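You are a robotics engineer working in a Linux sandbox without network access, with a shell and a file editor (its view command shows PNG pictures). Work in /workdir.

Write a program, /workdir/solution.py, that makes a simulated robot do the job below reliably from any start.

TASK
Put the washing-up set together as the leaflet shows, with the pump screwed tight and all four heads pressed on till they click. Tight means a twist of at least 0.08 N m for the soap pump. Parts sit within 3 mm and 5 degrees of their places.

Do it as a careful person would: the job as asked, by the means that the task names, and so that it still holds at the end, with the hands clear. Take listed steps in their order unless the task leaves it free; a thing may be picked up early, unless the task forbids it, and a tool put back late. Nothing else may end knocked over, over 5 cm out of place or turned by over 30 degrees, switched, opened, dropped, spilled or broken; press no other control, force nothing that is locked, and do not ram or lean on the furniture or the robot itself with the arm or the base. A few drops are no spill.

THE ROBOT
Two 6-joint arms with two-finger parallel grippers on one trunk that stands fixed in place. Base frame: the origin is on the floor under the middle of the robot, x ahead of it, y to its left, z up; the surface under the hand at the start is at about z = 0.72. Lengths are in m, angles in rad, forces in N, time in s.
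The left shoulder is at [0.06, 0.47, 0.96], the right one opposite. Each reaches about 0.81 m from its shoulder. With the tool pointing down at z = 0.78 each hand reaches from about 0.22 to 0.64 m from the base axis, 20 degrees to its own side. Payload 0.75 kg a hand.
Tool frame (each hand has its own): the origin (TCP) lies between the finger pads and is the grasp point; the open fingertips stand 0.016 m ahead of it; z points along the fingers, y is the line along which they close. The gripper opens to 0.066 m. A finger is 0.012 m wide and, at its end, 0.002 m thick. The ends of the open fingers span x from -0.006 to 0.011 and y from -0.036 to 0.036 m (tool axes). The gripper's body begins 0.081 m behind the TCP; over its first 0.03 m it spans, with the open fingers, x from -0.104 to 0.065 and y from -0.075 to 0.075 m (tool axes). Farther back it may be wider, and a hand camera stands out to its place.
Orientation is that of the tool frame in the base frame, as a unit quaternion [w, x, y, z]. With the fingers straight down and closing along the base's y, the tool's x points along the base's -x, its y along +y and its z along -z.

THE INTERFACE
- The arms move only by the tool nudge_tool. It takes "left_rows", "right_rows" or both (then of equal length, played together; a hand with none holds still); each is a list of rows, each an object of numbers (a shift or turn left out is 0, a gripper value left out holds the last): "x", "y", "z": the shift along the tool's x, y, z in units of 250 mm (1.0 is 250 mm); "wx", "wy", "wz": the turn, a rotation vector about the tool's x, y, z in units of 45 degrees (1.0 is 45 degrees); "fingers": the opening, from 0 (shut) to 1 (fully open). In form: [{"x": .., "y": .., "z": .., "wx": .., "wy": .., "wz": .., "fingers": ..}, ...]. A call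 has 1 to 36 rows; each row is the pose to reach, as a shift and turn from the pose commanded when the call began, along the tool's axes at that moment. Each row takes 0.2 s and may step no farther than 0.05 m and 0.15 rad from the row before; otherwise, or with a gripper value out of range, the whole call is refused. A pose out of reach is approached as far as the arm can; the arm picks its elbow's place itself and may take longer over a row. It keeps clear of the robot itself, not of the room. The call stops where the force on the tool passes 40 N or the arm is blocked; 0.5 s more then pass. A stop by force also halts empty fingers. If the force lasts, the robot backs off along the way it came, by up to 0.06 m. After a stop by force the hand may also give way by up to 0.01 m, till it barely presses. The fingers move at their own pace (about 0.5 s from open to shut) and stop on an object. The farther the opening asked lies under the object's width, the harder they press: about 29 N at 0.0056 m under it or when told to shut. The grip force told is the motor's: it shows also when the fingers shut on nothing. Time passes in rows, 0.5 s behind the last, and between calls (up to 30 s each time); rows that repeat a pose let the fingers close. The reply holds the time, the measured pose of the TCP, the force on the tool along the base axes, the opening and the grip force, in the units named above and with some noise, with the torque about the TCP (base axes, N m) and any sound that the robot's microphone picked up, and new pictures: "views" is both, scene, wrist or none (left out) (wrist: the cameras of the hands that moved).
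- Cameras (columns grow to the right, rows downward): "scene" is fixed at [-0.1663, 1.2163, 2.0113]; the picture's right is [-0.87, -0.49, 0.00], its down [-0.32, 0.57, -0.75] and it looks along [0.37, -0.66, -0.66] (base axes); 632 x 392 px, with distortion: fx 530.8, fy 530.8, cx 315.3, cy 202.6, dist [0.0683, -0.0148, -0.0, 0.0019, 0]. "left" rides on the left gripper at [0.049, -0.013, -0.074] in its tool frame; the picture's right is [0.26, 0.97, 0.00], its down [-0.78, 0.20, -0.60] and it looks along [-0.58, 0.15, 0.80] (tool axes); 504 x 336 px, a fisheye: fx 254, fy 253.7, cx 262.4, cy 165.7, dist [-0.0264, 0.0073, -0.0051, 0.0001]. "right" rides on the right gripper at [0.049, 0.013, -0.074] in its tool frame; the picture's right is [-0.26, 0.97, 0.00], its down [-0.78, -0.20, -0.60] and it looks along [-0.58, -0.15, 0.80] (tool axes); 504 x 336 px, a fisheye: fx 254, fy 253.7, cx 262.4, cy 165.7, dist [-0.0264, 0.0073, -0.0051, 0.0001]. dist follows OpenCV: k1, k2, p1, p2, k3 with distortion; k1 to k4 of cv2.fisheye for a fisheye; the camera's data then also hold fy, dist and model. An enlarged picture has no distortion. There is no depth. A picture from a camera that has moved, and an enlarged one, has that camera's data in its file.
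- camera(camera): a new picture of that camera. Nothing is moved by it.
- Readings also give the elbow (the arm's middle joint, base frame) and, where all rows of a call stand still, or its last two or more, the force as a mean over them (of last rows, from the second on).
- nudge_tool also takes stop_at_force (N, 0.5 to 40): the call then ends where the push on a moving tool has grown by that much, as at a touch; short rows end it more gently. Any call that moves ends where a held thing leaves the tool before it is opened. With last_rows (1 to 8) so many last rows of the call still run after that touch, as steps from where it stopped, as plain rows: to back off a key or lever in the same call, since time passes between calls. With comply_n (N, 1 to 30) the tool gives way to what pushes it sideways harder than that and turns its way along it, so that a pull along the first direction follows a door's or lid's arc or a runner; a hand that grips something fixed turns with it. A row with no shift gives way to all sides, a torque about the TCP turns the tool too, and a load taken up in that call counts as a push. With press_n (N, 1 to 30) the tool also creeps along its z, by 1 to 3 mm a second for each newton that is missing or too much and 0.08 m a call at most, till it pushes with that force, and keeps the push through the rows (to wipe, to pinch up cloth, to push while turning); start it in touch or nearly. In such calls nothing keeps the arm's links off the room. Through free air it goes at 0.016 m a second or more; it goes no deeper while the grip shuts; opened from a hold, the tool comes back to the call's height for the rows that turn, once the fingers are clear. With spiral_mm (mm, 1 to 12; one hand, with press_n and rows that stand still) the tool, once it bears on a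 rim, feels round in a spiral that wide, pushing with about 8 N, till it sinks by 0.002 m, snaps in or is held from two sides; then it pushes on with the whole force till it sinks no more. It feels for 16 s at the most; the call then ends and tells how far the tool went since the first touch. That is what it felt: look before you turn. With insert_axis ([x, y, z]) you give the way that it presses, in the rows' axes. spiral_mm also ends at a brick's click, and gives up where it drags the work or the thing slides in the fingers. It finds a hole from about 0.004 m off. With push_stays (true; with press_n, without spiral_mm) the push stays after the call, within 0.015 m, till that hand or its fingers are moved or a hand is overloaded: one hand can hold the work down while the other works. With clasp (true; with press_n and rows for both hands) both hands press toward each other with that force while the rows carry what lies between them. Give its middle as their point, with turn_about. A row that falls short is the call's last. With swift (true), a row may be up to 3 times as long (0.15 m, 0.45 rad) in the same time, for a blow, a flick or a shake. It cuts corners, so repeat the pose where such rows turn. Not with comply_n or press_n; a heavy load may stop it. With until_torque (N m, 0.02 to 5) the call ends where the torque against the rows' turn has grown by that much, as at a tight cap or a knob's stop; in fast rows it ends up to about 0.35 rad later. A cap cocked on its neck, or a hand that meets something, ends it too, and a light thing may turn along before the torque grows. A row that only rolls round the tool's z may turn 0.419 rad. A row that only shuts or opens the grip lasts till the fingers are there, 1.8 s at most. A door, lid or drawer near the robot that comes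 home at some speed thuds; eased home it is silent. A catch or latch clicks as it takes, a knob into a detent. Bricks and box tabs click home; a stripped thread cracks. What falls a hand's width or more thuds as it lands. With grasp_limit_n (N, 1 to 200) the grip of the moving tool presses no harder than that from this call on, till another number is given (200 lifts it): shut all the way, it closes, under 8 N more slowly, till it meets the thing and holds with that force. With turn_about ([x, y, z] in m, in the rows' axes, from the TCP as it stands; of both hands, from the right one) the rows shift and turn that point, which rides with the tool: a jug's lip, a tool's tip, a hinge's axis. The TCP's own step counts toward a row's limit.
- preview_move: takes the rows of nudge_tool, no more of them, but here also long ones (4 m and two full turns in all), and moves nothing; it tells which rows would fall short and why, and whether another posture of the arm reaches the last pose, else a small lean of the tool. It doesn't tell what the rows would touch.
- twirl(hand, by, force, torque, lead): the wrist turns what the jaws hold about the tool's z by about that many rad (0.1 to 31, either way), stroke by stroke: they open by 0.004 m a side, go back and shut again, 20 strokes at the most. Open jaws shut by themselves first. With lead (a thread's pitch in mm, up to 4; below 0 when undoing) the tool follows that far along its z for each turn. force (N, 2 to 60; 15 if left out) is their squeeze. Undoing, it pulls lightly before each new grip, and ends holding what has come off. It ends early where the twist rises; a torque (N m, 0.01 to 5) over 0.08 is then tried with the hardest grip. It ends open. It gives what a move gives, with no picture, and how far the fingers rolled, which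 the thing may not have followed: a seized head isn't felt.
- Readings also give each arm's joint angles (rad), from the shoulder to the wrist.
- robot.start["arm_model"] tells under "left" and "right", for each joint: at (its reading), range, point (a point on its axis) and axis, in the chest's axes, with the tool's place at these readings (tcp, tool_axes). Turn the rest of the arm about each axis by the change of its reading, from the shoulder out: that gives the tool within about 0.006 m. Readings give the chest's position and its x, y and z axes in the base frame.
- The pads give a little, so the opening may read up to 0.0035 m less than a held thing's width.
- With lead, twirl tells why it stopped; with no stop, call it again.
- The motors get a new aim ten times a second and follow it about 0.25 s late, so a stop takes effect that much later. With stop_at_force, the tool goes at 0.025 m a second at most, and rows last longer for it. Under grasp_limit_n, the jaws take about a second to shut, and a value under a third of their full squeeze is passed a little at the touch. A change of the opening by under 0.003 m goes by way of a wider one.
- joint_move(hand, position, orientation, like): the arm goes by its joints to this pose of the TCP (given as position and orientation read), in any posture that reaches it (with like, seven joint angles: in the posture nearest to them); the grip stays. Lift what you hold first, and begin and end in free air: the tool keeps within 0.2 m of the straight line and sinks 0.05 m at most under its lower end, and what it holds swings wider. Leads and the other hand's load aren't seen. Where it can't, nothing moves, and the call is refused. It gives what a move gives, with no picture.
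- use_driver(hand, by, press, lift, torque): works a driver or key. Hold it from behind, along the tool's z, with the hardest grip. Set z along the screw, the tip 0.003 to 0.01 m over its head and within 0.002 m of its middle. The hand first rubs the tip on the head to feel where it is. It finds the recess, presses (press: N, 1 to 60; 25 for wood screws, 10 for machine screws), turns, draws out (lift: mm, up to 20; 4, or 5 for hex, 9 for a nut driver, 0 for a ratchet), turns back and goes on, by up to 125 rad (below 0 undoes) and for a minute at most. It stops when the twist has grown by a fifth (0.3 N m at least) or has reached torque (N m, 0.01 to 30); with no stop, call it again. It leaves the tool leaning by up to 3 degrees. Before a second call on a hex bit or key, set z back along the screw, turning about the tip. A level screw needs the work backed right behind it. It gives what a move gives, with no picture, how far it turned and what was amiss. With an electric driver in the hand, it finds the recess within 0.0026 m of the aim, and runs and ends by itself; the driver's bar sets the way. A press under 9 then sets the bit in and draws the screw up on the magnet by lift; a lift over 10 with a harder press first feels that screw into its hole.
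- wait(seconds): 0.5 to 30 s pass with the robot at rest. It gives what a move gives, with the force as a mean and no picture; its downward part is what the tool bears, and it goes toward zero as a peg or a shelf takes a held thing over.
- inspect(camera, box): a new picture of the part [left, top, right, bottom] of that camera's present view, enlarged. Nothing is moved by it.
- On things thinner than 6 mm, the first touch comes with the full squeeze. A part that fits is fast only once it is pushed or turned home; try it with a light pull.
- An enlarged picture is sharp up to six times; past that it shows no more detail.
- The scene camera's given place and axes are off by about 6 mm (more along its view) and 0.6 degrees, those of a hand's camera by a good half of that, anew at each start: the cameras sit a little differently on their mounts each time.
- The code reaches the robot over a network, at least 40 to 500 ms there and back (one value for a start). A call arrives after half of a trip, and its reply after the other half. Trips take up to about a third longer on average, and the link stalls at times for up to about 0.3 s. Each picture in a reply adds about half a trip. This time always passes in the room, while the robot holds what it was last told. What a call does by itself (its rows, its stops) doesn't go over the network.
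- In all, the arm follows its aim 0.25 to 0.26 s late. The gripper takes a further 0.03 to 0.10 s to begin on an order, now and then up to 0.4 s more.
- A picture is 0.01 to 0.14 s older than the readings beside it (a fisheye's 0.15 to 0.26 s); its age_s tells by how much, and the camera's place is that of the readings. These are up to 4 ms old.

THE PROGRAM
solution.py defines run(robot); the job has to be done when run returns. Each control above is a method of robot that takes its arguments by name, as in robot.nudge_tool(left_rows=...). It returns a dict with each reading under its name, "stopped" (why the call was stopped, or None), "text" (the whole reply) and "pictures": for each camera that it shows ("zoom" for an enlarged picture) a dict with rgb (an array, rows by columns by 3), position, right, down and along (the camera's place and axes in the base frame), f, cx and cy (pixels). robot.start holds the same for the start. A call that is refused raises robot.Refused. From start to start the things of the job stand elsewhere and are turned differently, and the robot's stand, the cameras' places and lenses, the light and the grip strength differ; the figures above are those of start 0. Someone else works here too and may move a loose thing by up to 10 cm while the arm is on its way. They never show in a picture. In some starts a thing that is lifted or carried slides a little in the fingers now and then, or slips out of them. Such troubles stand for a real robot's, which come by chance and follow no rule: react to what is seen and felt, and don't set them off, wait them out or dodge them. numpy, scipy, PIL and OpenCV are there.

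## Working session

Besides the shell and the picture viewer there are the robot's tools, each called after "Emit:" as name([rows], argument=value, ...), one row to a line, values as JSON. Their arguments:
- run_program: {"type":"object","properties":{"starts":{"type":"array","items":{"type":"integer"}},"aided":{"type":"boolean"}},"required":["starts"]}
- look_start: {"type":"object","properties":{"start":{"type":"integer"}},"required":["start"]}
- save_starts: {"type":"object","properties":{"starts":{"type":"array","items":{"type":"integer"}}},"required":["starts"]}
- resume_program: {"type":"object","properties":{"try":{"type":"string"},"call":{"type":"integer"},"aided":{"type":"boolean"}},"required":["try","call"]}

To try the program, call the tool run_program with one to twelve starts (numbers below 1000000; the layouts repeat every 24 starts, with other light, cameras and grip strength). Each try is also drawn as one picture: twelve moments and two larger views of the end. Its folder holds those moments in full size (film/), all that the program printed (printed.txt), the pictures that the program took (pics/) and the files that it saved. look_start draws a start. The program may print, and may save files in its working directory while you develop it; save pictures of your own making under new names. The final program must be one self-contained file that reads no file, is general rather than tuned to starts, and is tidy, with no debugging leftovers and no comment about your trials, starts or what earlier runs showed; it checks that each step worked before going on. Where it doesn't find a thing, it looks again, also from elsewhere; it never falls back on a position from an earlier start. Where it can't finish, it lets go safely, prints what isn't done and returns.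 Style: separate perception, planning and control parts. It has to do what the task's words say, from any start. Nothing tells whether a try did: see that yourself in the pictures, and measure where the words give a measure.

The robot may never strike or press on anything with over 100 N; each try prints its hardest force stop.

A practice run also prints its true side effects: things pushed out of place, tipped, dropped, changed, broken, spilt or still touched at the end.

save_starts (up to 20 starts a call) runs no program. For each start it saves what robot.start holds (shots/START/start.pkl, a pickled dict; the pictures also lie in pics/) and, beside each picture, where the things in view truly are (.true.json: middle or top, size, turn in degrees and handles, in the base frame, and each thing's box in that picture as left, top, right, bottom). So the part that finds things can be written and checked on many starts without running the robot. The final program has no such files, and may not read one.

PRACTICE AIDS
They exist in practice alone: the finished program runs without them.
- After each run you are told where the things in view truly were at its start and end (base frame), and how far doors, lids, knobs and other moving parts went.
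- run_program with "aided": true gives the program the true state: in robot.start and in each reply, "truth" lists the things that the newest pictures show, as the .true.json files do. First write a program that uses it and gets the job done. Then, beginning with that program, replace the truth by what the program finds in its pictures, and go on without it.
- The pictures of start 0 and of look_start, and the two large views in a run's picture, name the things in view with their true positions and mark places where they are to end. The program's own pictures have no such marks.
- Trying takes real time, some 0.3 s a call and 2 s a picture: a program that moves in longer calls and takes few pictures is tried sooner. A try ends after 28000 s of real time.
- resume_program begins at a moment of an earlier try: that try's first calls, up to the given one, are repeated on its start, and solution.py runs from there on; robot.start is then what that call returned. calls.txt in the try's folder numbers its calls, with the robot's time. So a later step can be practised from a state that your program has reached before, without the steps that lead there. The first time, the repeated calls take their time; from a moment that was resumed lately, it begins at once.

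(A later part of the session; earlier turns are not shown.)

```bash
cd /workdir && cat src/g_world.py src/h_finding.py
```

```text
class World:
    """Where the arms truly are and where the things are, as far as it has been seen."""

    SLACK = spread(0.3, 0.08)
    SHAKE = spread(0.08, 0.03)
    LINK_ERRORS = (spread(3, (0.4, 0.4, 1.1)), spread(0.4, (0.12, 0.6, 0.12)), spread(0.4, (0.12, 0.7, 0.12)),
                   spread(0.4, (0.12, 0.12, 3)), spread(0.3, (0.12, 2, 0.12)), spread(0.7, (0.12, 0.12, 3)))

    def __init__(self, start):
        self.belief = Belief()
        self.known = set()
        self.readings, self.joints, self.openings, self.held = {}, {}, {}, {}
        for side, arm in ARMS.items():
            parent = None
            for k, error in enumerate(self.LINK_ERRORS):
                self.belief.place(f"{side} link {k}", parent, np.eye(4) if k else shift(*arm.shoulder), error)
                parent = f"{side} link {k}"
            self.belief.place(arm.tool, parent, np.eye(4), self.SLACK)
            self.belief.place(arm.camera, arm.tool, arm.mount, spread((3.5, 3, 4.5), 0.35))
        self.read(start)

    def read(self, reply):
        for side in ARMS:
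            w, x, y, z = reply[f"{side}_orientation"]
            self.set_reading(side, pose(Rotation.from_quat([x, y, z, w]).as_matrix(), reply[f"{side}_position"]))
            self.openings[side] = reply[f"{side}_gripper_width"]

    def set_reading(self, side, reading):
        arm = ARMS[side]
        joints = arm.solve(reading)
        way = norm(joints - self.joints.get(side, joints))
        self.readings[side], self.joints[side] = reading, joints
        for k, step in enumerate(arm.steps(joints)):
            self.belief.nodes[f"{side} link {k}"].onward = step
        self.belief.fade(arm.tool, np.exp(-way / 0.5), self.SLACK)

    def tool(self, side):
        return self.belief.pose(ARMS[side].tool)

    def mount(self, side):
        return self.belief.nodes[ARMS[side].camera].local

    def tool_at(self, side, joints):
        """Where the tool truly is at these joint readings."""
        tool = np.eye(4)
        for k, step in enumerate(ARMS[side].steps(joints)):
            tool = tool @ self.belief.nodes[f"{side} link {k}"].local @ step
        return tool @ self.belief.nodes[ARMS[side].tool].local

    def joints_for(self, side, tool):
        """What the joints read when the tool truly has this pose."""
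        arm, reading = ARMS[side], tool
        for _ in range(3):
            joints = arm.solve(reading)
            reading = arm.forward(joints) @ inverse(self.tool_at(side, joints)) @ tool
        return arm.solve(reading)

    def pose(self, part):
        return self.belief.pose(part.name)

    def middle(self, part):
        return apply(self.pose(part), part.shape.middle)

    def table_middle(self):
        """Midway between the boards; until they are seen, the walls are taken to be near."""
        if {BEECH, WALNUT} <= self.known:
            return (self.pose(BEECH) + self.pose(WALNUT))[:2, 3] / 2
        return np.array([0.55, 0.0])

    def on_table(self, points, margin=0.0):
        """Whether points are over the open table top."""
        x, y = np.moveaxis(points[..., :2] - self.table_middle(), -1, 0)
        by_leaflet = (x > LEAFLET_FOOT + 8 * MM - margin) & (np.abs(y) < LEAFLET_HALF_WIDTH + margin)
        return ((points[..., 0] > BASE_FRONT + margin) & (x < TABLE_BACK - margin)
                & (np.abs(y) < TABLE_HALF_WIDTH - margin) & ~by_leaflet)

    def floor(self, points):
        """The height of the table, a board or the stand's slab under points."""
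        height = np.full(points.shape[:-1], TABLE)
        for slab in self.known & set(THICKNESSES):
            height += THICKNESSES[slab] * (slab.distance_beside(self.pose(slab), points) == 0)
        return height

    def gap(self, part, at):
        """How far a part at this pose floats over the table, a board or what stands on the stand."""
        points = apply(at, part.spots[0])
        gap = (points[:, 2] - self.floor(points)).min()
        if gap > 8 * MM:
            props = [apply(self.pose(prop), prop.spots[0]) for prop in {STAND, *self.riders(STAND)} - {part}]
            gap = min(gap, 6 * MM + cKDTree(np.vstack(props)).query(points, distance_upper_bound=gap)[0].min())
        return gap

    def is_perched(self, part):
        """Whether a round part lies so near a board's edge that a jolt would send it rolling."""
        at = self.pose(part)
        return (not part.fold and abs(at[2, 2]) < 0.7 and apply(at, part.telling_points)[:, 2].min() > TABLE + 3 * MM
                and np.ptp(self.floor(circle_about(apply(at, part.mark), 20 * MM))) > 0)

    def seated_pose(self, seat):
        """Where the part is to be; one that sits on the round pump faces as the holder does."""
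        below = self.pose(seat.on)
        if seat.on is PUMP:
            below = pose(rot_between(UP, below[:3, 2]) @ rot_z(yaw_of(self.pose(HOLDER))), below[:3, 3])
        return below @ pose(rot_z(seat.turn * DEG), np.array(seat.place) * MM)

    def misfit(self, seat):
        """How far a part's middle is from its place, and by what angle it is turned from it."""
        at = self.pose(seat.part)
        goal = seat.part.nearest_like(self.seated_pose(seat), at)
        return norm(apply(goal, seat.part.shape.middle) - self.middle(seat.part)), norm(twist_between(at, goal)[3:])

    def put(self, part, local, covariance, parent=None):
        self.belief.place(part.name, parent, local, covariance)
        self.known.add(part)

    def settle(self, seat, height=0.0):
        """A part that is let go in its seat stands upright there; only a loose one can be off the middle."""
        local, loose = inverse(self.pose(seat.on)) @ self.pose(seat.part), seat.joint == "loose"
        place = np.array(seat.place) * MM + UP * height
        if loose:
            place[:2] = local[:2, 3]
        play = 1.5 if loose else 0.3
        self.put(seat.part, pose(rot_between(local[:3, 2], UP) @ local[:3, :3], place),
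                 spread((play, play, 0.3 if loose else 1.2), (0.4, 0.4, 2.5)), seat.on.name)

    def relabel(self, part, at):
        """Take the part to have another of the poses that look the same."""
        node = self.belief.nodes[part.name]
        node.local = node.local @ inverse(self.pose(part)) @ at

    def in_seat(self, seat):
        return seat.part in self.known and self.belief.nodes[seat.part.name].parent == seat.on.name

    def forget(self, part):
        """The part is no longer where it was; its old place is kept as a hint for the search."""
        self.belief.attach(part.name, None)
        self.known.discard(part)

    def jump(self, part):
        """How a part may have moved unseen: slid between the fingertips, or been nudged where it stands."""
        side = self.holder_of(part)
        if part is STAND:
            return spread((2, 2, 0.05), (0.02, 0.02, 2))
        if self.belief.nodes[part.name].parent == HOLDER.name:
            return spread((2, 2, 0.7), (0.3, 0.3, 4))
        if side is None:
            return spread(2, 3)
        pinch = self.tool(side) @ shift(*PINCH_POINT)
        into = carry_twist(pinch[:3, 3], self.pose(part)[:3, 3]) @ both(pinch[:3, :3])
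        return into @ spread((2.5, 0.6, 2.5), (2, 5, 2)) @ into.T

    def riders(self, part):
        """All that has been fitted onto a part."""
        first = [other for other in THINGS if other in self.known and self.belief.nodes[other.name].parent == part.name]
        return first + [rider for other in first for rider in self.riders(other)]

    def holder_of(self, part):
        return next((side for side, held in self.held.items() if held is part), None)

    def shapes(self, without=()):
        return [(part.shape, self.pose(part)) for part in THINGS if part in self.known and part not in without]

    def hands(self):
        return [item for side, arm in ARMS.items() for item in arm.hand_shapes(self.tool(side), self.openings[side])]


class Eyes:
    """Takes pictures with the hands' cameras and brings the world's poses in line with them."""

    WIDE = (140, 0, 385, 245)
    FINGERTIPS = (130, 60, 395, 280)

    def __init__(self, robot, world):
        self.robot, self.world = robot, world
        self.lenses = {side: robot.start["pictures"][side] for side in ARMS}
        self.offsets = {side: [] for side in ARMS}

    def shoot(self, side, box):
        picture = self.robot.inspect(camera=side, box=[int(edge) for edge in box])["pictures"]["zoom"]
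        world, arm = self.world, ARMS[side]
        reading = camera_pose(picture) @ inverse(arm.mount)
        self.offsets[side].append(world.readings[side][:3, 3] - reading[:3, 3])
        world.set_reading(side, shift(*np.median(self.offsets[side], axis=0)) @ reading)
        world.belief.place("picture", arm.camera, np.eye(4), world.SHAKE)
        return View(picture, world.belief.pose("picture"), world.hands(), side, world.joints[side])

    def revise(self, view):
        """Bring the pose of an earlier view in line with what is known about the arm by now."""
        tool = self.world.tool_at(view.side, view.joints)
        view.pose, view.hands = tool @ self.world.mount(view.side), ARMS[view.side].hand_shapes(tool, FULL_OPENING)

    def box_around(self, side, points, margin):
        """The part of the fisheye's picture that holds the points, with a margin in metres."""
        lens = self.lenses[side]
        local = apply(inverse(self.world.belief.pose(ARMS[side].camera)), points)
        pixels = unit(local[:, :2]) * angle_between(local, UP)[:, None] * lens["f"] + [lens["cx"], lens["cy"]]
        low, high = pixels.min(axis=0), pixels.max(axis=0)
        half = np.clip((high - low).max() / 2 + margin / norm(local, axis=1).mean() * lens["f"], 55, 150)
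        centre = np.clip((low + high) / 2, half, np.array(lens["rgb"].shape[1::-1]) - 1 - half)
        return np.r_[centre - half, centre + half]

    def follow(self, view, name, shape, blockers, clarity, jump=None):
        """Match a shape in the newest view; a good match corrects the belief.

        A jump is the covariance of a move that it may have made; that is believed if it fits clearly better.
        """
        belief, taken = self.world.belief, np.zeros((6, 6))
        guess, doubt = belief.pose(name), belief.doubt(name, "picture")
        fit = Matcher([view], shape, guess, doubt, blockers).fit()
        for times, unless in () if jump is None else ((1, 0.9), (9, clarity + 0.15)):
            if fit.quality < unless:
                other = Matcher([view], shape, guess, doubt + times * jump, blockers).fit()
                colours = [colour_agreement([(view, blockers)], shape, found.pose)[0] for found in (fit, other)]
                flattery = np.interp(other.length / shape.radius, (1, 4), (0.25, 0.08))
                if other.quality > fit.quality + flattery and colours[1] > 0.85 * colours[0]:
                    fit, taken = other, times * jump
        if fit.quality >= clarity:
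            belief.loosen(name, taken)
            belief.measure(name, "picture", fit.twist, fit.information)
            view.pose, view.hands = belief.pose("picture"), self.world.hands()
        return fit

    def track(self, view, part, jump=None):
        return self.follow(view, part.name, part.shape, self.world.shapes([part]), part.clarity, jump).quality

    def look_at_fingers(self, side):
        view = self.shoot(side, self.FINGERTIPS)
        view.hands = []
        self.follow(view, ARMS[side].tool, OPEN_FINGERTIPS, [], 0.5)

    def look(self, side, *parts, focus=None):
        """Take a picture of the parts and say of each whether it was about where it was expected."""
        world = self.world
        if focus is None:
            focus = np.vstack([apply(world.pose(part), part.shape.corners) for part in parts])
        doubt = max(np.trace(world.belief.doubt(part.name, ARMS[side].camera)[:3, :3]) for part in parts)
        view = self.shoot(side, self.box_around(side, focus, 10 * MM + 1.5 * np.sqrt(doubt)))
        return [self.track(view, part, world.jump(part)) >= part.clarity or self._bristles_show(view, part) for part in parts]

    def is_hidden(self, side, part):
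        """Whether other things stand between a hand's camera and the part at its fingertips."""
        world = self.world
        points = apply(world.pose(part), part.spots[0][::4])
        nearest = points[np.argsort(norm(points - apply(world.tool(side), PINCH_POINT), axis=1))[:len(points) // 4]]
        return in_sight(world.belief.pose(ARMS[side].camera)[:3, 3], nearest, world.shapes([part])).mean() < 0.35

    def _bristles_show(self, view, part):
        """Seen from its bristles a brush has hardly a sharp edge, and is known by its looks alone."""
        at, blockers = self.world.pose(part), self.world.shapes([part])
        outline = Outline(view, part.shape, at, blockers)
        return ("bristle" in part.telling_colours and outline.lengths.sum() < 30 * MM * outline.scale
                and colour_agreement([(view, blockers)], part.shape, at)[0] > 0.1)


def in_the_way(eye, target, radius, shapes):
    """Those shapes that may hide something within the radius of the target."""
    near = []
    for shape, at in shapes:
        middle = apply(at, shape.middle) - eye
        along = np.clip(middle @ unit(target - eye), 0, norm(target - eye))
        if norm(middle - along * unit(target - eye)) < radius + shape.radius:
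            near.append((shape, at))
    return near


class Finder:
    """Searches views for a part whose place is unknown: first by colour, then by shape."""

    CELL = 6 * MM
    SPOTS, GUESSES = 5, 3               # how many places are tried (twice as many in doubt), and poses at each
    ON_STAND = 0.5                      # how much a place over the stand counts
    APART = (1, 1, 0)                   # the axes along which it keeps away from other parts
    SURE, LIKELY, POSSIBLE = 0.55, 0.42, 0.28
    BY_CHANCE = 0.35                    # the share of its edges that a wrong pose finds
    FLAT = spread((3, 3, 1), (0.4, 0.4, 6))
    LEANING = spread(3, 6)
    UNCALIBRATED = spread((8, 8, 4), (1, 1, 2))

    def __init__(self, world, views):
        self.world, self.views = world, views

    def find(self, part, near=None, reach=0.15, most_views=4):
        """The best pose for the part and its score; the pose that it was last seen in takes part."""
        others, best = self.world.shapes([part, *self.world.riders(part)]), (None, 0.0)
        if part in self.world.known:
            sights = self._sights(part, self.world.middle(part), others)[:most_views]
            best = max(best, *self._fits(part, self.world.pose(part), sights), key=lambda found: found[1])
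        for count, spot in enumerate(itertools.islice(self._spots(part, near, reach), 2 * self.SPOTS), 1):
            sights = self._sights(part, spot, others)[:most_views]
            for guess in self._guesses(part, spot, sights[:3]) if sights else ():
                best = max(best, *self._fits(part, guess, sights), key=lambda found: found[1])
            if best[1] > (self.SURE if count < self.SPOTS else self.LIKELY):
                break
        if part.look_alikes and best[1] > self.POSSIBLE / 2:
            sights = self._sights(part, apply(best[0], part.mark), others)[:most_views]
            best = max(self._fits(part, self._best_look_alike(part, best[0], sights), sights), key=lambda found: found[1])
        self._free_memory()
        return best

    def _evidence(self, part, points):
        """How well the views agree on the part's colours about points; glare has a colour too, but no edges."""
        covers = self.world.shapes([part, *self.world.riders(part), STAND, BEECH, WALNUT])
        total = np.zeros(points.shape, np.float32)
        for view in self.views:
            sigma = np.clip(view.pixels_on_table(0.65 * part.mark_size) / 3, 1, 12)
            mask = view.uncovered(view.hands) * (0.25 + 0.75 * view.uncovered(covers))
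            likeness = np.max([view.likeness(colour) for colour in part.telling_colours], axis=0)
            shares = blur(np.dstack([likeness * mask, view.clutter * mask, mask]), sigma)
            total += sample(np.sqrt(shares * shares[..., 2:]), view.project(points)[0], 3)
        colour, clutter = np.moveaxis(total[..., :2] / (total[..., 2:] + 0.5), -1, 0)
        return colour * (colour > 0.12) * (0.1 + np.minimum(clutter, 0.5))

    def _spots(self, part, near, reach):
        """Places at which the part may be, the best first."""
        world, grid, margin = self.world, self._grid(self.CELL), 0.45 * np.ptp(part.shape.corners, axis=0).min()
        grids = np.stack([grid + UP * height for height in self._heights(part)])
        evidence = self._evidence(part, grids) * world.on_table(grid, margin)
        if STAND in world.known and part is not STAND:
            evidence[:, STAND.distance_beside(world.pose(STAND), grid) < margin] *= self.ON_STAND
        for other in world.known & set(LOOSE) - {part, *world.riders(part), *world.held.values()}:
            away = (grids - apply(world.pose(other), other.mark)) * self.APART
            evidence *= norm(away, axis=-1) > 0.55 * other.shape.radius
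        if near is not None:
            evidence *= norm((grid - near)[..., :2], axis=-1) < reach
        while evidence.max() > 0:
            spot = grids[np.unravel_index(evidence.argmax(), evidence.shape)]
            yield spot
            evidence *= norm((grid - spot)[..., :2], axis=-1) > 1.5 * part.mark_size + 12 * MM

    def _heights(self, part):
        return {round(apply(part.resting(rest, 0, UP), part.mark)[2] / 0.015) * 0.015 + 4 * MM for rest in part.rests}

    def _sights(self, part, spot, others):
        """The views that show a spot, the best first, each with what may be in its way."""
        probes = np.vstack([spot, circle_about(spot, 0.7 * part.shape.radius)])
        rated = []
        for view in self.views:
            if view.frames(probes).any():
                blockers = in_the_way(view.eye, spot, 1.5 * part.shape.radius, others)
                share = view.shows(probes, blockers).mean()
                if share > 0.3:
                    rated.append((share - norm(view.eye - spot), view, blockers))
        return [(view, blockers) for _, view, blockers in sorted(rated, key=lambda item: -item[0])]

    def _guesses(self, part, spot, sights):
        """The poses about a spot that suit the views best."""
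        step, rated, chosen = 1.2 * MM + 0.035 * part.shape.radius, [], []
        twists = self._shifts(int(max(5, 1.4 * part.mark_size / step))) * step
        for at, rarity in self._attitudes(part, spot, int(np.clip(np.ceil(part.shape.radius * 5 / step), 24, 36))):
            score = 0.6 * colour_agreement(sights, part.shape, at, twists[:, :3])
            for view, blockers in sights:
                outline = Outline(view, part.shape, at, blockers, 150)
                if len(outline.index) > 5:
                    width = min((3, 6, 12), key=lambda w: abs(np.log(w / (step * outline.scale))))
                    score += outline.score(twists, width, 50) / len(sights)
            rated.append((score.max() - rarity, moved(at, twists[score.argmax()])))
        rated.sort(key=lambda item: -item[0])
        for score, at in rated[:100]:
            if score > 0.8 * rated[0][0] and all(norm(twist_between(at, other)[3:]) > 25 * DEG for other in chosen):
                chosen.append(at)
        return [self._bedded(part, at, spot, sights) for at in chosen[:self.GUESSES]]

    def _shifts(self, span):
        return np.mgrid[-span:span + 1, -span:span + 1].reshape(2, -1).T @ np.eye(2, 6)

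    def _attitudes(self, part, spot, turns):
        """The poses that the part can have at a spot, each with how rare it is."""
        for rank, rest in enumerate(part.rests):
            fold = part.fold if rest[0] in (0, 180) else 1
            for yaw in np.linspace(0, 2 * np.pi / max(fold, 1), turns // fold if fold else 1, endpoint=False):
                yield part.resting(rest, yaw, spot, self._floor(part, spot)), 0.02 * rank

    def _bedded(self, part, at, spot, sights):
        return shift(z=self._floor(part, apply(at, part.mark)) - self._floor(part, spot)) @ at

    def _floor(self, part, spot):
        return self.world.floor(spot) if part in LOOSE else TABLE

    def _match(self, part, guess, covariance, sights):
        blockers = list({id(shape): (shape, at) for _, near in sights for shape, at in near}.values())
        blockers += [(rider.shape, guess @ inverse(self.world.pose(part)) @ self.world.pose(rider))
                     for rider in self.world.riders(part)]
        about = carry_twist(apply(guess, part.mark), guess[:3, 3])
        return Matcher([view for view, _ in sights], part.shape, guess, about @ covariance @ about.T, blockers).fit()

    def _fits(self, part, guess, sights):
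        """The guess fitted to the views, lying flat and free to lean, with scores; freedom flatters a short outline."""
        for covariance in (self.FLAT, self.LEANING) if part in LOOSE else (self.UNCALIBRATED,):
            fit = self._match(part, guess, covariance, sights)
            flattery = np.interp(fit.length / part.shape.radius, (1, 4), (0.3, 0.1)) * (covariance is self.LEANING)
            colours = 0.3 + 0.7 * np.sqrt(colour_agreement(sights, part.shape, fit.pose)[0])
            yield fit.pose, (1 - flattery) * fit.quality * colours * self._plausibility(part, fit.pose)

    def _best_look_alike(self, part, at, sights):
        """Of the poses with the same outer outline, the one that accounts for the most edges."""
        fits = (self._match(part, part.turned_over(at, *turn), self.LEANING, sights) for turn in part.look_alikes)
        return max(fits, key=lambda fit: (fit.quality - self.BY_CHANCE) * fit.length
                   * self._plausibility(part, fit.pose)).pose

    def _plausibility(self, part, at):
        """A loose part rests on the table or on other things, and does not share its place with one."""
        world, middle = self.world, apply(at, part.shape.middle)
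        if part not in LOOSE or SEATS[part].on in world.riders(STAND) and norm(
                apply(world.seated_pose(SEATS[part]), part.shape.middle) - middle) < 15 * MM:
            return 1.0
        alone = all(norm(world.middle(other) - middle) > 15 * MM for other in world.known & set(LOOSE) - {part})
        return alone * world.on_table(apply(at, part.mark), -5 * MM) / (1 + (world.gap(part, at) / 0.02) ** 2)

    def find_board(self, board):
        """The boards lie square to the table and are redder than it."""
        grid = self._grid(self.CELL / 2) + UP * (TABLE + BOARD_THICKNESS)
        total = sum(sample(np.dstack([view.looks[..., 1].clip(-0.1, 0.05), np.ones_like(view.looks[..., 1])])
                           * view.uncovered(view.hands + self.world.shapes())[..., None], view.project(grid)[0], 3)
                    for view in self.views)
        size = np.ptp(board.shape.corners, axis=0)[1::-1]
        inner, edge, outer = (cv2.boxFilter(total, -1, tuple(((size + more) / self.CELL).astype(int) * 2 + 1),
                                            normalize=False) for more in (-0.03, 0, 0.03))
        inside, outside = (band[..., 0] / (band[..., 1] + 1) for band in (edge - inner, outer - edge))
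        contrast = (inside - outside) * self.world.on_table(grid, 0.03) * ((edge - inner)[..., 1] > 1500)
        best = None, 0.0
        for _ in range(3):
            spot = grid[np.unravel_index(contrast.argmax(), contrast.shape)]
            contrast *= norm(grid - spot, axis=-1) > 0.1
            sights = self._sights(board, spot, [])[:5]
            best = max(best, *self._fits(board, shift(*spot[:2], TABLE), sights), key=lambda found: found[1])
            self._free_memory()
        return best

    def _free_memory(self):
        for view in self.views:
            view.free_memory()

    @staticmethod
    def _grid(cell):
        return np.moveaxis(np.mgrid[0.15:0.95:cell, -0.7:0.7:cell, 0:1][..., 0], 0, -1)


class TumbleFinder(Finder):
    """Searches for a part that has fallen, and may have come to rest on other things in any attitude."""

    SPOTS, GUESSES = 2, 10
    ON_STAND = 1.0
    APART = (1, 1, 1)

    def _heights(self, part):
        return TABLE + np.arange(15, 140, 12) * MM

    def _shifts(self, span):
        return np.random.default_rng(0).normal(0, 0.4 * span, (400, 3)) @ np.eye(3, 6)

    def _attitudes(self, part, spot, turns):
        for tilt in np.arange(10, 100 if part.reversible or part.look_alikes else 180, 20) * DEG:
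            for yaw in np.linspace(0, 2 * np.pi, int(18 * np.sin(tilt)) + 1, endpoint=False):
                for spin in np.arange(0, 360 / (part.fold or 18), 22.5) * DEG:
                    yield pose(rot_z(yaw) @ rot_x(tilt) @ rot_z(spin), spot) @ shift(*-part.mark), 0.0

    def _bedded(self, part, at, spot, sights):
        return self._match(part, at, 3 * self.LEANING, sights).pose

    def _plausibility(self, part, at):
        return 0.85 * super()._plausibility(part, at)
```

```bash
cd /workdir && cat src/k_motion.py src/l_scout.py
```

```text
# ======================================================================================
# Control: moving the arms
# ======================================================================================

class Trouble(Exception):
    """A step did not go as planned."""


class NoWay(Trouble):
    """There is no free way to a pose; nothing has been touched."""


class Servo:
    """Turns wanted joint angles into aims. A soft joint sags, and friction holds it back."""

    FRICTION = np.array([0.06, 0.55, 0.3, 0.06, 0.13, 0.1]) * DEG
    LEANING_FRICTION = np.array([0, 0.33, 0, 0, 0, 0]) * DEG       # more, as the upper arm leans out
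    REVERSAL_GAIN = 6

    def __init__(self, joints):
        self.sag = np.array([0.1, -0.4, 0.0, -0.3, -0.2, 0.1]) * DEG
        self.restart(joints)

    def restart(self, joints):
        """The robot has set its aim to where the arm is."""
        self.wanted = self.aim = joints
        self.lead, self.push = np.zeros((2, 6))

    def aim_for(self, joints):
        friction = self.FRICTION + self.LEANING_FRICTION * np.sin(joints[1])
        self.lead = np.clip(self.lead + self.REVERSAL_GAIN * (joints - self.wanted), -friction, friction)
        self.wanted = joints
        return joints + self.sag + self.lead + self.push

    def learn(self, joints, share):
        """The present aim has brought the joints here; this share of the miss is put down to sag."""
        self.sag = np.clip(self.sag + share * wrap(self.wanted - joints), -4 * DEG, 4 * DEG)
        self.wanted = joints


@dataclass
class Track:
    """A straight way on which a tool comes in to a pose."""
    side: str
    home: np.ndarray
    axis: np.ndarray        # points back along the way
    point: np.ndarray       # what has to keep to the way, in the tool frame

    def at(self, height):
        return shift(*self.axis * height) @ self.home


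class Motion:
    """Moves the tools to true poses."""

    ROWS = 36
    CAUGHT = 4.5 * MM       # a tool that lags this much has met something

    def __init__(self, robot, world):
        self.robot, self.world = robot, world
        self.reply, self.clicks = robot.start, 0
        self.servos = {side: Servo(world.joints[side]) for side in ARMS}

    def _call(self, rows, options):
        try:
            self.reply = self.robot.nudge_tool(**options, **{f"{side}_rows": rows[side] for side in rows})
        except self.robot.Refused as refusal:
            for side in rows:
                self.relax(side)
            raise Trouble(f"a move was refused: {refusal}") from refusal
        self.world.read(self.reply)
        self.clicks += bool(re.search(r"heard:.*(snap|click)", self.reply["text"]))

    def _aims(self, side, path):
        """Aims for a path of joint angles, with steps that are too long for a row divided."""
        servo = self.servos[side]
        aims = [servo.aim]
        for joints in path:
            aim = servo.aim_for(joints)
            step = twist_between(*ARMS[side].forward([aims[-1], aim]))
            aims.extend(np.linspace(aims[-1], aim, int(max(norm(step[:3]) / 0.048, norm(step[3:]) / 0.145)) + 2)[1:])
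        return aims[1:]

    def _rows(self, side, aims, opening):
        arm, rows = ARMS[side], []
        for step in inverse(arm.forward(self.servos[side].aim)) @ arm.forward(aims):
            values = np.r_[step[:3, 3] / 0.25, rot_vector(step[:3, :3]) / (45 * DEG)]
            rows.append(dict(zip(("x", "y", "z", "wx", "wy", "wz"), values.tolist())))
            if opening is not None:
                rows[-1]["fingers"] = float(np.clip(opening / FULL_OPENING, 0, 1))
        return rows

    def play(self, paths, opening=None, **options):
        """Send each arm along its path of joint angles."""
        paths = {side: self._aims(side, path) for side, path in paths.items()}
        count = max(len(path) for path in paths.values())
        for first in range(0, count, self.ROWS):
            rows = range(first, min(first + self.ROWS, count))
            aims = {side: [path[min(k, len(path) - 1)] for k in rows] for side, path in paths.items()}
            self._call({side: self._rows(side, aims[side], opening) for side in aims}, options)
            cut_short = self.reply["stopped"]
            for side, servo in ((side, self.servos[side]) for side in aims):
                servo.aim = aims[side][-1]
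                if self.reply["stopped"] or f"{side} hand out of reach" in self.reply["text"]:
                    servo.restart(self.world.joints[side])
                    cut_short = cut_short or "out of reach"
            if cut_short:
                raise (Trouble if self.reply["stopped"] else NoWay)(f"a move ended early: {cut_short}")

    def travel(self, goals, opening=None):
        """Bring tools to their goals through free air."""
        relief = Relief(self.world)
        paths = {side: plan_route(self.world, relief, side, goal, len(goals) == 1) for side, goal in goals.items()}
        if any(path is None for path in paths.values()):
            raise NoWay("an arm has no free way to where it should go")
        self.play({side: [*path, path[-1]] for side, path in paths.items()}, opening)
        for side in goals:
            self.learn(side)

    def park(self, *sides):
        """Take arms out of the way; the other arm goes first if it is in theirs."""
        for side in sides:
            try:
                self._park(side)
            except NoWay:
                self._park(OTHER[side])
                self._park(side)

    def _park(self, side):
        if np.abs(self.world.joints[side] - ArmModel.PARKED).max() > 0.1:
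            self.travel({side: self.world.tool_at(side, ArmModel.PARKED)})

    def learn(self, side, apart_from=np.zeros(3), point=np.zeros(3), share=1.0):
        """Put the tool's miss down to sag, apart from a point's miss along a direction."""
        world, servo = self.world, self.servos[side]
        tool = world.tool(side)
        miss = apply(world.tool_at(side, servo.wanted), point) - apply(tool, point)
        servo.learn(world.joints_for(side, shift(*apart_from * (miss @ apart_from)) @ tool), share)

    def line(self, side, goal, pace=15 * MM, opening=None, **options):
        """Move a tool straight to a pose, by at most pace in each row."""
        start = self.world.tool_at(side, self.servos[side].wanted)
        way = twist_between(start, goal)
        count = int(max(norm(way[:3]) / pace, norm(way[3:]) / 0.1)) + 1
        tools = np.array([moved(start, way * k / count) for k in range(1, count + 1)])
        self.play({side: self.world.joints_for(side, tools)}, opening, **options)

    def rise(self, side, height):
        """Go straight up, in stages, as the arm sags by an unknown amount when it takes up a load."""
        start = self.world.tool(side)
        for stage in np.linspace(0, height, 2 + int(height / 0.03))[1:]:
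            self.line(side, shift(z=stage) @ start, 7 * MM)
            self.learn(side)

    def grip(self, side, opening, rows=3, **options):
        self.play({side: [self.servos[side].wanted] * rows}, opening, **options)

    def swing(self, side, joints):
        """Move the joints straight to these angles, and rest there for a steady reading."""
        self.play({side: [*joint_path(side, [self.servos[side].wanted, joints]), joints, joints]})

    def relax(self, side):
        """Let the next aim press no way."""
        servo = self.servos[side]
        servo.wanted, (servo.lead, servo.push) = self.world.joints[side], np.zeros((2, 6))

    def miss(self, side, goal, point):
        """The way from a point that rides with the tool to where the goal pose has it."""
        return apply(goal, point) - apply(self.world.tool(side), point)

    def height(self, track):
        return -self.miss(track.side, track.home, track.point) @ track.axis

    def centre(self, track, lowest, within, rounds=8):
        """In free air, correct the tool till it is close to the track. Each small move misses a little by chance."""
        for _ in range(rounds):
            height = self.height(track)
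            turn = norm(twist_between(self.world.tool(track.side), track.home)[3:])
            if norm(self.miss(track.side, track.at(height), track.point)) < within and turn < max(within / 0.06, 1 * DEG):
                return
            self.line(track.side, track.at(np.clip(height - 0.3 * MM, lowest, lowest + 1.5 * MM)))
            self.learn(track.side, share=0.35)

    def advance(self, track, to, step):
        """Go along the track to a height; False if the tool comes to rest on something before."""
        height = asked = self.height(track)
        while height > to + 1 * MM:
            way, before = min(step if height == asked else 2.5 * MM, max(height - to, 2 * MM)), height
            stalled, asked = height > asked, asked - way
            self.line(track.side, track.at(asked), 6 * MM)
            height = self.height(track)
            if before - height > 0.7 * way:
                asked = height
                self.learn(track.side)
            else:
                self.learn(track.side, track.axis, track.point)
            stuck = stalled and before - height < 0.35 * way and height - asked > self.CAUGHT
            if stuck or self.reply[f"{track.side}_wrist_force"][2] > 15:
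                return False
        return True


# ======================================================================================
# Control: looking, grasping and fitting
# ======================================================================================

class Scout:
    """Moves the cameras about, to find things and to measure where they are."""

    CALIBRATION_VIEWS = ((0, 15, 0, 0.3), (40, 45, 0, 0.26), (0, 20, 75, 0.24),       # heading, pitch, roll, distance
                         (0, 55, 0, 0.25), (0, 20, -75, 0.24), (-40, 45, 0, 0.26))

    def __init__(self, world, eyes, motion):
        self.world, self.eyes, self.motion = world, eyes, motion

    def take_stock(self):
        """Find the stand, learn the arms' errors from it, and then find all the rest."""
        world, views = self.world, self.survey()
        at, score = max((Finder(world, [view for view in views if view.side == side]).find(STAND, most_views=1)
                         for side in ARMS), key=lambda found: found[1])
        if score < Finder.LIKELY:
            raise Trouble("the stand was not found")
        world.put(STAND, pose(rot_z(yaw_of(at)), (*at[:2, 3], TABLE)), spread((25, 25, 0.1), (0.02, 0.02, 5)))
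        self.motion.park(*ARMS)
        for side in ARMS:
            self._calibrate(side)
        for view in views:
            self.eyes.revise(view)
        finder, doubtful = Finder(world, views), []
        for board in (WALNUT, BEECH):
            world.put(board, finder.find_board(board)[0], spread(3, 1))
        for part in LOOSE:
            at, score = finder.find(part)
            if score > Finder.POSSIBLE:
                world.put(part, at, spread(4, 4))
            if score < Finder.LIKELY:
                doubtful.append(part)
        return doubtful

    def survey(self):
        views = []
        for goals in zip(survey_poses(self.world, "left"), survey_poses(self.world, "right")[::-1]):
            self.motion.travel(dict(zip(ARMS, goals)), FULL_OPENING)
            views += [self.eyes.shoot(side, Eyes.WIDE) for side in ARMS]
        return views

    def _calibrate(self, side):
        world, seen = self.world, 0
        for k, (heading, pitch, roll, distance) in enumerate(self.CALIBRATION_VIEWS):
            points = apply(world.pose(STAND), STAND.spots[0][::20])
            wanted = sight_line(heading_from(side, points.mean(axis=0)) + heading * DEG, pitch * DEG)
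            tool = plan_view(world, Relief(world, lowest=CRUISING - 25 * MM), side, points, [], distance,
                             lambda sights, rolls: -3 * angle_between(sights, wanted) - np.abs(rolls - roll * DEG))
            if self._go(side, tool):
                if k < 2:
                    self.eyes.look_at_fingers(side)
                seen += self.eyes.look(side, STAND)[0]
        self.motion.park(side)
        if seen < 3:
            raise Trouble(f"the {side} camera does not make out the stand")

    def circle(self, side, points, distance, pitch, ignoring, other_tools=()):
        """Move a camera to see the points from one direction after another."""
        world, target, earlier = self.world, points.mean(axis=0), []
        outward = heading_from(side, target)
        first = np.sign(wrap(outward - heading_from(side, world.tool(side)[:3, 3]))) or 1
        blockers = world.shapes(ignoring) + ARMS[OTHER[side]].hand_shapes(world.tool(OTHER[side]), world.openings[OTHER[side]])
        for turn in (50, -50, 0, 90):
            wanted = sight_line(outward + first * turn * DEG, pitch)

            def liking(sights, rolls):
                apart = sum(np.minimum(angle_between(sights, sight), 1.1) for sight in earlier)
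                return apart - 0.8 * angle_between(sights, wanted) - 0.1 * np.abs(rolls)

            tool = plan_view(world, Relief(world), side, points, blockers, distance, liking, other_tools)
            if self._go(side, tool):
                earlier.append(target - world.belief.pose(ARMS[side].camera)[:3, 3])
                yield

    def _go(self, side, tool):
        """Bring a camera to a viewpoint, if there is one and a way to it."""
        if tool is None:
            return False
        try:
            self.motion.travel({side: tool}, FULL_OPENING)
        except NoWay:
            return False
        return True

    def free_side(self, place):
        """The empty hand that is nearest to a place; an idle other hand gets out of its way."""
        side = min(set(ARMS) - set(self.world.held), key=lambda s: norm((place - ARMS[s].shoulder)[:2]))
        if not self.world.held:
            self.motion.park(OTHER[side])
        return side

    def locate(self, part):
        """Measure from close by how a part lies; search for it if it is not where it was."""
        world = self.world
        last = world.pose(part) if part.name in world.belief.nodes else None
        if part in world.known and self._measure(part, [Finder]):
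            return
        finders = [Finder, TumbleFinder] if part in LOOSE else [Finder]
        for near in [None] if last is None else [apply(last, part.mark), None]:
            world.known.discard(part)
            at, score = self._find(part, finders, self._views_about(part, near), near, 0.2)
            if score > Finder.POSSIBLE:
                world.put(part, at, spread(4, 4))
                if self._measure(part, finders):
                    return
        if last is not None:
            world.put(part, last, spread(4, 4))
        world.known.discard(part)
        raise Trouble(f"the {part.name} was not found")

    def _find(self, part, finders, views, near, reach):
        best = None, 0.0
        for finder in finders:
            if best[1] < Finder.LIKELY:
                best = max(best, finder(self.world, views).find(part, near, reach), key=lambda found: found[1])
        return best

    def _measure(self, part, finders):
        world, eyes = self.world, self.eyes
        points, side = apply(world.pose(part), part.spots[0][::16]), self.free_side(world.middle(part))
        stops = self.circle(side, points, 0.14 + 1.3 * part.shape.radius, 35 * DEG, [part])
        views = [eyes.shoot(side, eyes.box_around(side, points, 30 * MM)) for _ in itertools.islice(stops, 2)]
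        at, score = self._find(part, finders, views, apply(world.pose(part), part.mark), 40 * MM)
        if score < Finder.POSSIBLE:
            return False
        if part is STAND:
            world.put(STAND, pose(rot_z(yaw_of(at)), (*at[:2, 3], TABLE)), spread((4, 4, 0.1), (0.02, 0.02, 2)))
        else:
            world.put(part, inverse(views[-1].pose) @ at, spread(1.5, 2), "picture")
            world.belief.attach(part.name, None)
        return eyes.track(views[-1], part) + score > part.clarity + 0.45

    def _views_about(self, part, near):
        """Wide views of the surroundings of a place, or of the whole table if there is none."""
        if near is not None:
            side, points = self.free_side(near), circle_about((*near[:2], TABLE + 20 * MM), 0.08)
            return [self.eyes.shoot(side, Eyes.WIDE) for _ in self.circle(side, points, 0.33, 25 * DEG, [part])]
        if self.world.held:
            return []
        self.motion.park(*ARMS)
        return self.survey()

    def joint_of(self, seat):
        """Points on a part and on what it goes on, about where the two meet."""
        world = self.world
        mouth = apply(world.seated_pose(seat), UP * seat.ledges[0] * MM)
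        points = np.vstack([apply(world.pose(part), part.spots[0][::8]) for part in (seat.on, seat.part)])
        return points[norm(points - mouth, axis=1) < 90 * MM]

    def watch(self, side, seat, other_tools=()):
        """Measure a part against what it goes on, from two directions; tells how often each was seen."""
        points, seen = self.joint_of(seat), np.zeros(2, int)
        for _ in self.circle(side, points, 0.22, 55 * DEG, [seat.on, seat.part], other_tools):
            seen += self.eyes.look(side, seat.on, seat.part, focus=points)
            if seen.min() == 2:
                break
        return seen

    def check(self, seat):
        """Have a free hand look at a part in its seat; tells how often it was seen."""
        self.world.belief.loosen(seat.part.name, 0.2 * self.world.jump(seat.part))
        return self.watch(self.free_side(self.world.middle(seat.part)), seat)[1]
```

```bash
cd /workdir && cat src/m_hands.py src/n_fitting.py
```

```text
class Hands:
    """Takes hold of parts, passes them from hand to hand and lets go of them."""

    FULL_SQUEEZE = 200

    def __init__(self, world, eyes, motion):
        self.world, self.eyes, self.motion = world, eyes, motion
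        self.grasps = {}

    def grasp_of(self, side):
        """The grasp as it is now."""
        return self.grasps[side].at(inverse(self.world.pose(self.world.held[side])) @ self.world.tool(side))

    def reach(self, side, part, grasp, run_up=0.0):
        """Bring the open fingers round a part, and make sure that it is still there."""
        world, motion = self.world, self.motion

        def track():
            home = world.pose(part) @ grasp.hold
            return Track(side, home, -home[:3, 2], PINCH_POINT)

        motion.travel({side: track().at(grasp.back + run_up)}, grasp.opening)
        self._confirm(side, part)
        self.grasps[side] = grasp
        if not (motion.advance(track(), grasp.back - 14 * MM, 30 * MM) and self._enter(track(), grasp.back - 16 * MM)):
            raise Trouble(f"the fingers met something on their way to the {part.name}")
        world.belief.loosen(part.name, 0.1 * world.jump(part))
        self._confirm(side, part)
        motion.centre(track(), 0, 2.2 * MM, 3)
        if grasp.sink:
            motion.line(side, track().at(-grasp.sink), 3 * MM)

    def _enter(self, track, start):
        self.motion.centre(track, start, 2 * MM)
        return self.motion.advance(track, 0, 13 * MM) or self.motion.height(track) < 3 * MM

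    def _confirm(self, side, part):
        if not self._as_expected(side, part):
            raise Trouble(f"the {part.name} is not where it was")

    def _as_expected(self, side, part):
        return self.eyes.is_hidden(side, part) or self.eyes.look(side, part)[0]

    def close(self, side, part):
        """Shut the fingers; that centres the part between them and turns it square to them."""
        world, grasp = self.world, self.grasps[side]
        self.motion.grip(side, 0)
        if not self.grips(side):
            raise Trouble(f"the fingers did not get hold of the {part.name}")
        at = inverse(world.tool(side)) @ world.pose(part)
        between = at @ grasp.hold @ shift(*PINCH_POINT)
        squared = pose(rot_between(between[:3, 1], (0, 1, 0)), between[:3, 3] * [1, 0, 1]) @ shift(*-between[:3, 3])
        world.put(part, squared @ at, spread(0.3, 0.3), ARMS[side].tool)
        world.held[side] = part
        world.belief.loosen(part.name, 0.1 * world.jump(part))

    def check_hold(self, side):
        """See how the part sits in the fingers, as it may have slid."""
        world, part = self.world, self.world.held[side]
        world.belief.loosen(part.name, 0.02 * world.jump(part))
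        if not self._as_expected(side, part):
            raise Trouble(f"the {part.name} is not seen in the hand")
        if not self.grips(side):
            self.grasps[side] = replace(self.grasps[side], width=world.openings[side], firm=False)
            raise Trouble(f"the fingers have slid off their place on the {part.name}")

    def is_empty(self, side):
        return not 0.9 * MM < self.world.openings[side] or self.motion.reply[f"{side}_grasp_force"] < 3

    def grips(self, side):
        """Whether the fingers stand as far apart as their part is wide."""
        grasp, opening = self.grasps[side], self.world.openings[side]
        return not self.is_empty(side) and grasp.width - 8 * MM < opening < max(grasp.width + 5 * MM, grasp.opening - 9 * MM)

    def reach_as_planned(self, part, step):
        self.motion.park(OTHER[step.side])
        self.reach(step.side, part, step.grasp.at(inverse(self.world.pose(part)) @ step.at @ step.grasp.hold))

    def pick(self, part, step, lift):
        world, side = self.world, step.side
        racked = part in DIVIDERS and world.pose(part)[2, 2] > 0.9 and part not in world.riders(HOLDER)
        if part.reversible:
            world.relabel(part, step.at)
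        self.reach_as_planned(part, step)
        self.close(side, part)
        if racked:
            self._unrack(side, part)
            self.motion.rise(side, lift)
        elif lift:
            self._lift(side, part, lift)
        self.check_hold(side)

    def _lift(self, side, part, height):
        """A part that slides as it is lifted would be lost on the way, and is put back."""
        world, motion = self.world, self.motion
        at, hold = world.pose(part), self.grasp_of(side).hold
        motion.rise(side, height)
        seen = self._as_expected(side, part)
        if seen and self.grips(side) and norm(apply(self.grasp_of(side).hold - hold, PINCH_POINT)) < 6 * MM:
            return
        if not self.is_empty(side):
            way_back = apply(at, part.shape.middle) - world.middle(part)
            motion.advance(Track(side, shift(*way_back) @ world.tool(side), UP, PINCH_POINT), -10 * MM, 4 * MM)
        self.let_go(side)
        raise Trouble(f"the {part.name} slid in the fingers")

    def _unrack(self, side, part):
        """A divider that leans in its rails jams there and would take the board along: straighten it first."""
        world, motion = self.world, self.motion
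        at, hold, board = world.pose(part), self.grasp_of(side).hold, world.pose(BEECH)
        for lean in (1.5, 0, 3):
            upright = pose(rot_between(at[:3, 2], UP + lean * DEG * board[:3, 0]) @ at[:3, :3], at[:3, 3])
            for height in (1, 6, 13, 22):
                motion.line(side, shift(z=height * MM) @ upright @ hold, 3 * MM)
                motion.learn(side)
            seen = self.eyes.look(side, BEECH, focus=circle_about(at[:3, 3], 0.07))[0]
            if seen and apply(world.pose(BEECH) @ inverse(board), at[:3, 3])[2] - at[2, 3] < 9 * MM:
                return
            world.put(BEECH, board, spread((5, 5, 0.5), (0.2, 0.2, 2)))
        motion.line(side, at @ hold, 3 * MM)
        self.let_go(side)
        raise Trouble(f"the {part.name} sticks in its rails")

    def slide_stand(self, step, goal):
        """The stand is too heavy to lift, so it is drawn over the table by its middle socket."""
        world, motion, side = self.world, self.motion, step.side
        motion.park(OTHER[side])
        self.reach(side, STAND, step.grasp)
        motion.grip(side, 0)
        aim = shift(z=2 * MM) @ world.tool(side)
        for _ in range(8):
            way = goal - world.pose(STAND)[:2, 3]
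            if norm(way) < 10 * MM or not self.grips(side):
                break
            before, aim = world.tool(side), shift(*unit(way) * min(norm(way), 0.06)) @ aim
            motion.line(side, aim, 6 * MM)
            gone = -motion.miss(side, before, PINCH_POINT)
            world.put(STAND, shift(*gone[:2]) @ world.pose(STAND), spread((4, 4, 0.3), (0.2, 0.2, 5)))
            self._confirm(side, STAND)
        self.let_go(side)

    def hand_over(self, giver, step):
        world, part = self.world, self.world.held[giver]
        self.motion.park(step.side)
        self.motion.travel({giver: step.at @ self.grasp_of(giver).hold})
        self.check_hold(giver)
        self.reach(step.side, part, step.grasp, 30 * MM)
        self.close(step.side, part)
        del world.held[giver]
        self.let_go(giver, run_out=30 * MM)
        self.motion.park(giver)
        self.check_hold(step.side)

    def let_go(self, side, run_out=0.0):
        """Open the fingers a little and draw them off the part."""
        world, motion, grasp = self.world, self.motion, self.grasps[side]
        if side in world.held:
            part = world.held.pop(side)
            if world.belief.nodes[part.name].parent == ARMS[side].tool:
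                world.belief.attach(part.name, None)
                world.belief.loosen(part.name, spread(1.5, 2))
        motion.relax(side)
        motion.grip(side, grasp.parting, grasp_limit_n=self.FULL_SQUEEZE)
        del self.grasps[side]
        motion.line(side, world.tool(side) @ shift(z=-grasp.back - run_out), 10 * MM)


class Fitter:
    """Lowers held parts into their seats, feeling by the arm's lag whether they catch."""

    FEELING = ((0, 0), (0, 0), (1, 0), (-1, 0), (0, 1), (0, -1))

    def __init__(self, world, eyes, motion, scout, hands):
        self.world, self.eyes, self.motion, self.scout, self.hands = world, eyes, motion, scout, hands

    def track(self, side, goal, end=0.0):
        part = self.world.held[side]
        hold = self.hands.grasp_of(side).hold
        return Track(side, part.nearest_like(goal, self.world.pose(part)) @ hold, goal[:3, 2], apply(inverse(hold), UP * end))

    def set_down(self, side, at):
        """Put the held part on the table; by touch alone if it is not clear how it sits in the fingers."""
        part = self.world.held[side]
        self.motion.park(OTHER[side])
        height = 30 * MM if self.eyes.look(side, part)[0] else 80 * MM
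        self.motion.travel({side: shift(z=height) @ at @ self.hands.grasp_of(side).hold})
        step = 10 * MM if self.eyes.look(side, part)[0] else 4 * MM
        track = replace(self.track(side, at), axis=UP)
        if self.motion.advance(track, 5 * MM, step):
            self.motion.advance(track, -40 * MM, 3 * MM)
        self.hands.let_go(side)

    def insert(self, side, seat, at):
        """Bring the held part over its seat and put it in."""
        self.motion.park(OTHER[side])
        self.motion.travel({side: shift(z=seat.hover) @ at @ self.hands.grasp_of(side).hold})
        self._sight(side, seat)
        clicks = self.motion.clicks
        for ledge in seat.ledges:
            self._pass_ledge(side, seat, ledge)
        if seat.joint == "click":
            self._press(side, seat, clicks)
        elif seat.joint == "loose":
            self._bed(side, seat)
        self._release(side, seat)

    def adjust(self, side, seat):
        """Centre a part that has been gripped in its seat."""
        self.motion.line(side, self.track(side, self.world.seated_pose(seat)).at(3 * MM))
        self.motion.learn(side)
        self._sight(side, seat)
        self._bed(side, seat)
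        self._release(side, seat)

    def _sight(self, side, seat):
        """Let the other hand's camera measure the held part against its seat, and stay there to watch."""
        world = self.world
        self.hands.check_hold(side)
        for part in (seat.on, seat.part):
            world.belief.loosen(part.name, 0.1 * world.jump(part))
        home = self.track(side, world.seated_pose(seat)).home
        seen = self.scout.watch(OTHER[side], seat, [home, home @ shift(z=-self.hands.grasps[side].back)])
        if seen.min() < 1:
            raise Trouble(f"the {(seat.on, seat.part)[seen.argmin()].name} is not seen where it should be")

    def _look_again(self, side, seat):
        self.hands.check_hold(side)
        self.eyes.look(OTHER[side], seat.on, seat.part, focus=self.scout.joint_of(seat))

    def _pass_ledge(self, side, seat, ledge):
        world, motion, through = self.world, self.motion, max(ledge - 4, seat.proud + 0.3) * MM
        entered = (ledge - 1.5) * MM if seat.joint == "click" else through + 1.5 * MM
        for offset in self.FEELING:
            goal = world.seated_pose(seat) @ shift(*np.multiply(offset, seat.play * MM))
            track = self.track(side, goal, (seat.ledges[0] - ledge) * MM)
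            motion.advance(track, (ledge + 5) * MM, 12 * MM)
            motion.centre(track, (ledge + 3) * MM, (0.6 + 0.3 * seat.play) * MM)
            if motion.advance(track, through, 3 * MM) or motion.height(track) < entered or self._wedged(side, seat, track):
                return
        raise Trouble(f"the {seat.part.name} does not go in")

    def _wedged(self, side, seat, track):
        """Lift a part that has caught. If what it goes on comes along, the part has entered it and goes back down."""
        world, motion = self.world, self.motion
        height, below = motion.height(track), replace(world.belief.nodes[seat.on.name])
        motion.relax(side)
        motion.rise(side, 10 * MM)
        self._look_again(side, seat)
        if (world.belief.nodes[seat.on.name].local - below.local)[2, 3] < 5 * MM:
            return False
        motion.advance(track, height, 4 * MM)
        world.put(seat.on, below.local, spread(0.7, 0.7), below.parent)
        return True

    def _bed(self, side, seat):
        """Lower a loose part that has entered its seat the rest of the way, and centre it there."""
        world, motion = self.world, self.motion
        motion.advance(self.track(side, world.seated_pose(seat)), 8 * MM, 12 * MM)
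        self._look_again(side, seat)
        track = self.track(side, world.seated_pose(seat))
        if seat.roomy:
            motion.advance(track, 4 * MM, 4 * MM)
            motion.centre(track, 2.5 * MM, 0.7 * MM, 14)
        else:
            motion.centre(track, 5 * MM, 1 * MM, 4 * (seat.play > 1))
            motion.advance(track, 0.3 * MM, 3 * MM)
        if motion.height(track) > (7 if seat.roomy else 3.5) * MM:
            raise Trouble(f"the {seat.part.name} does not go all the way down")

    def _press(self, side, seat, clicks):
        """Push harder and harder till a click is heard, and then once more."""
        world, motion, arm, servo = self.world, self.motion, ARMS[side], self.motion.servos[side]
        track = self.track(side, world.seated_pose(seat))
        motion.advance(track, 0, 3 * MM)
        for force in (4, 9, 14, 19, 24):
            clicked = motion.clicks > clicks
            servo.push = arm.jacobian(world.joints[side], track.point).T @ (-force * track.axis) / arm.STIFFNESS
            motion.play({side: [servo.wanted] * 2})
            if clicked:
                break
        motion.relax(side)
        if motion.clicks == clicks:
            raise Trouble(f"the {seat.part.name} does not click")

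    def _release(self, side, seat):
        self.world.settle(seat, seat.proud * MM if seat.joint == "screw" else 0.0)
        self.hands.let_go(side)


class Screwer:
    """Screws the pump on by its collar, from straight above, in strokes of the wrist."""

    GRASP = Grasp(shift(z=COLLAR_EDGE + 21.5 * MM) @ pose(rot_y(np.pi)), 31 * MM, 50 * MM, 0, True)
    LEAD = 3 * MM / (2 * np.pi)
    FIRST_ROLL, STROKE = -2.6, 5.3
    SNUG, TIGHT = 0.08, 0.19            # N m beyond the wrist's own friction
    SQUEEZES = (20, 20, 20, 22, 25, 29, 29, 29)

    def __init__(self, world, eyes, motion, hands):
        self.world, self.eyes, self.motion, self.hands = world, eyes, motion, hands

    def plan(self):
        return GraspPlanner(self.world, PUMP, self.world.pose(PUMP), 0, grasps=lambda _: [self.GRASP]).picking(0, False)

    def screw(self, seat, step):
        world, side = self.world, step.side
        self.hands.reach_as_planned(PUMP, step)
        for squeeze in self.SQUEEZES:
            self._wind_back(side)
            turned, tight = self._stroke(side, squeeze)
            self.motion.relax(side)
            self.motion.grip(side, self.GRASP.opening)
            height = (world.pose(PUMP) - world.seated_pose(seat))[2, 3] - self.LEAD * turned
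            world.belief.loosen(DISPENSER.name, spread((1.5, 1.5, 0), (0, 0, 6)))
            world.settle(seat, max(height, 0))
            if tight:
                return self.hands.let_go(side)
        raise Trouble("the pump does not get tight")

    def _joints(self, side, height, roll):
        """The joints with the tool so much higher, and the wrist at this angle."""
        joints = self.world.joints_for(side, shift(z=height) @ self.world.tool(side))
        return np.r_[joints[:5], roll * ARMS[side].sign]

    def _wind_back(self, side):
        world, motion = self.world, self.motion
        motion.rise(side, 10 * MM)
        motion.swing(side, self._joints(side, 0, self.FIRST_ROLL - 0.12))
        motion.learn(side)
        if not all(self.eyes.look(side, DISPENSER, PUMP)):
            raise Trouble("the pump is not on the dispenser")
        tool = world.tool(side)
        home = pose(rot_between(tool[:3, 2], -UP) @ tool[:3, :3], (world.pose(PUMP) @ self.GRASP.hold)[:3, 3])
        track = Track(side, home, UP, PINCH_POINT * UP)
        motion.centre(track, 4 * MM, 1 * MM, 3)
        motion.advance(track, 0.5 * MM, 5 * MM)
        motion.relax(side)

    def _stroke(self, side, squeeze):
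        """Grip and turn as far as the wrist goes, slowly once the pump is snug; tells how far, and if it is tight."""
        motion = self.motion
        first, last = (self._joints(side, -self.LEAD * turn, self.FIRST_ROLL + turn) for turn in (0, self.STROKE))
        motion.swing(side, first)
        idle, start = motion.reply[f"{side}_moment"][2], self.world.tool(side)
        motion.grip(side, 0, 6, grasp_limit_n=squeeze)
        if not self.hands.grips(side):
            raise Trouble("the fingers did not get hold of the pump")
        turned = twist = drift = 0.0
        while turned < self.STROKE and twist < self.TIGHT and drift < 4.5 * MM:
            turned = min(turned + (0.08 if twist > self.SNUG or turned < 0.2 else 0.32), self.STROKE)
            motion.swing(side, first + (last - first) * turned / self.STROKE)
            twist = motion.reply[f"{side}_moment"][2] - idle
            drift = norm(motion.miss(side, start, PINCH_POINT * UP)[:2])
        return turned, twist >= self.TIGHT
```

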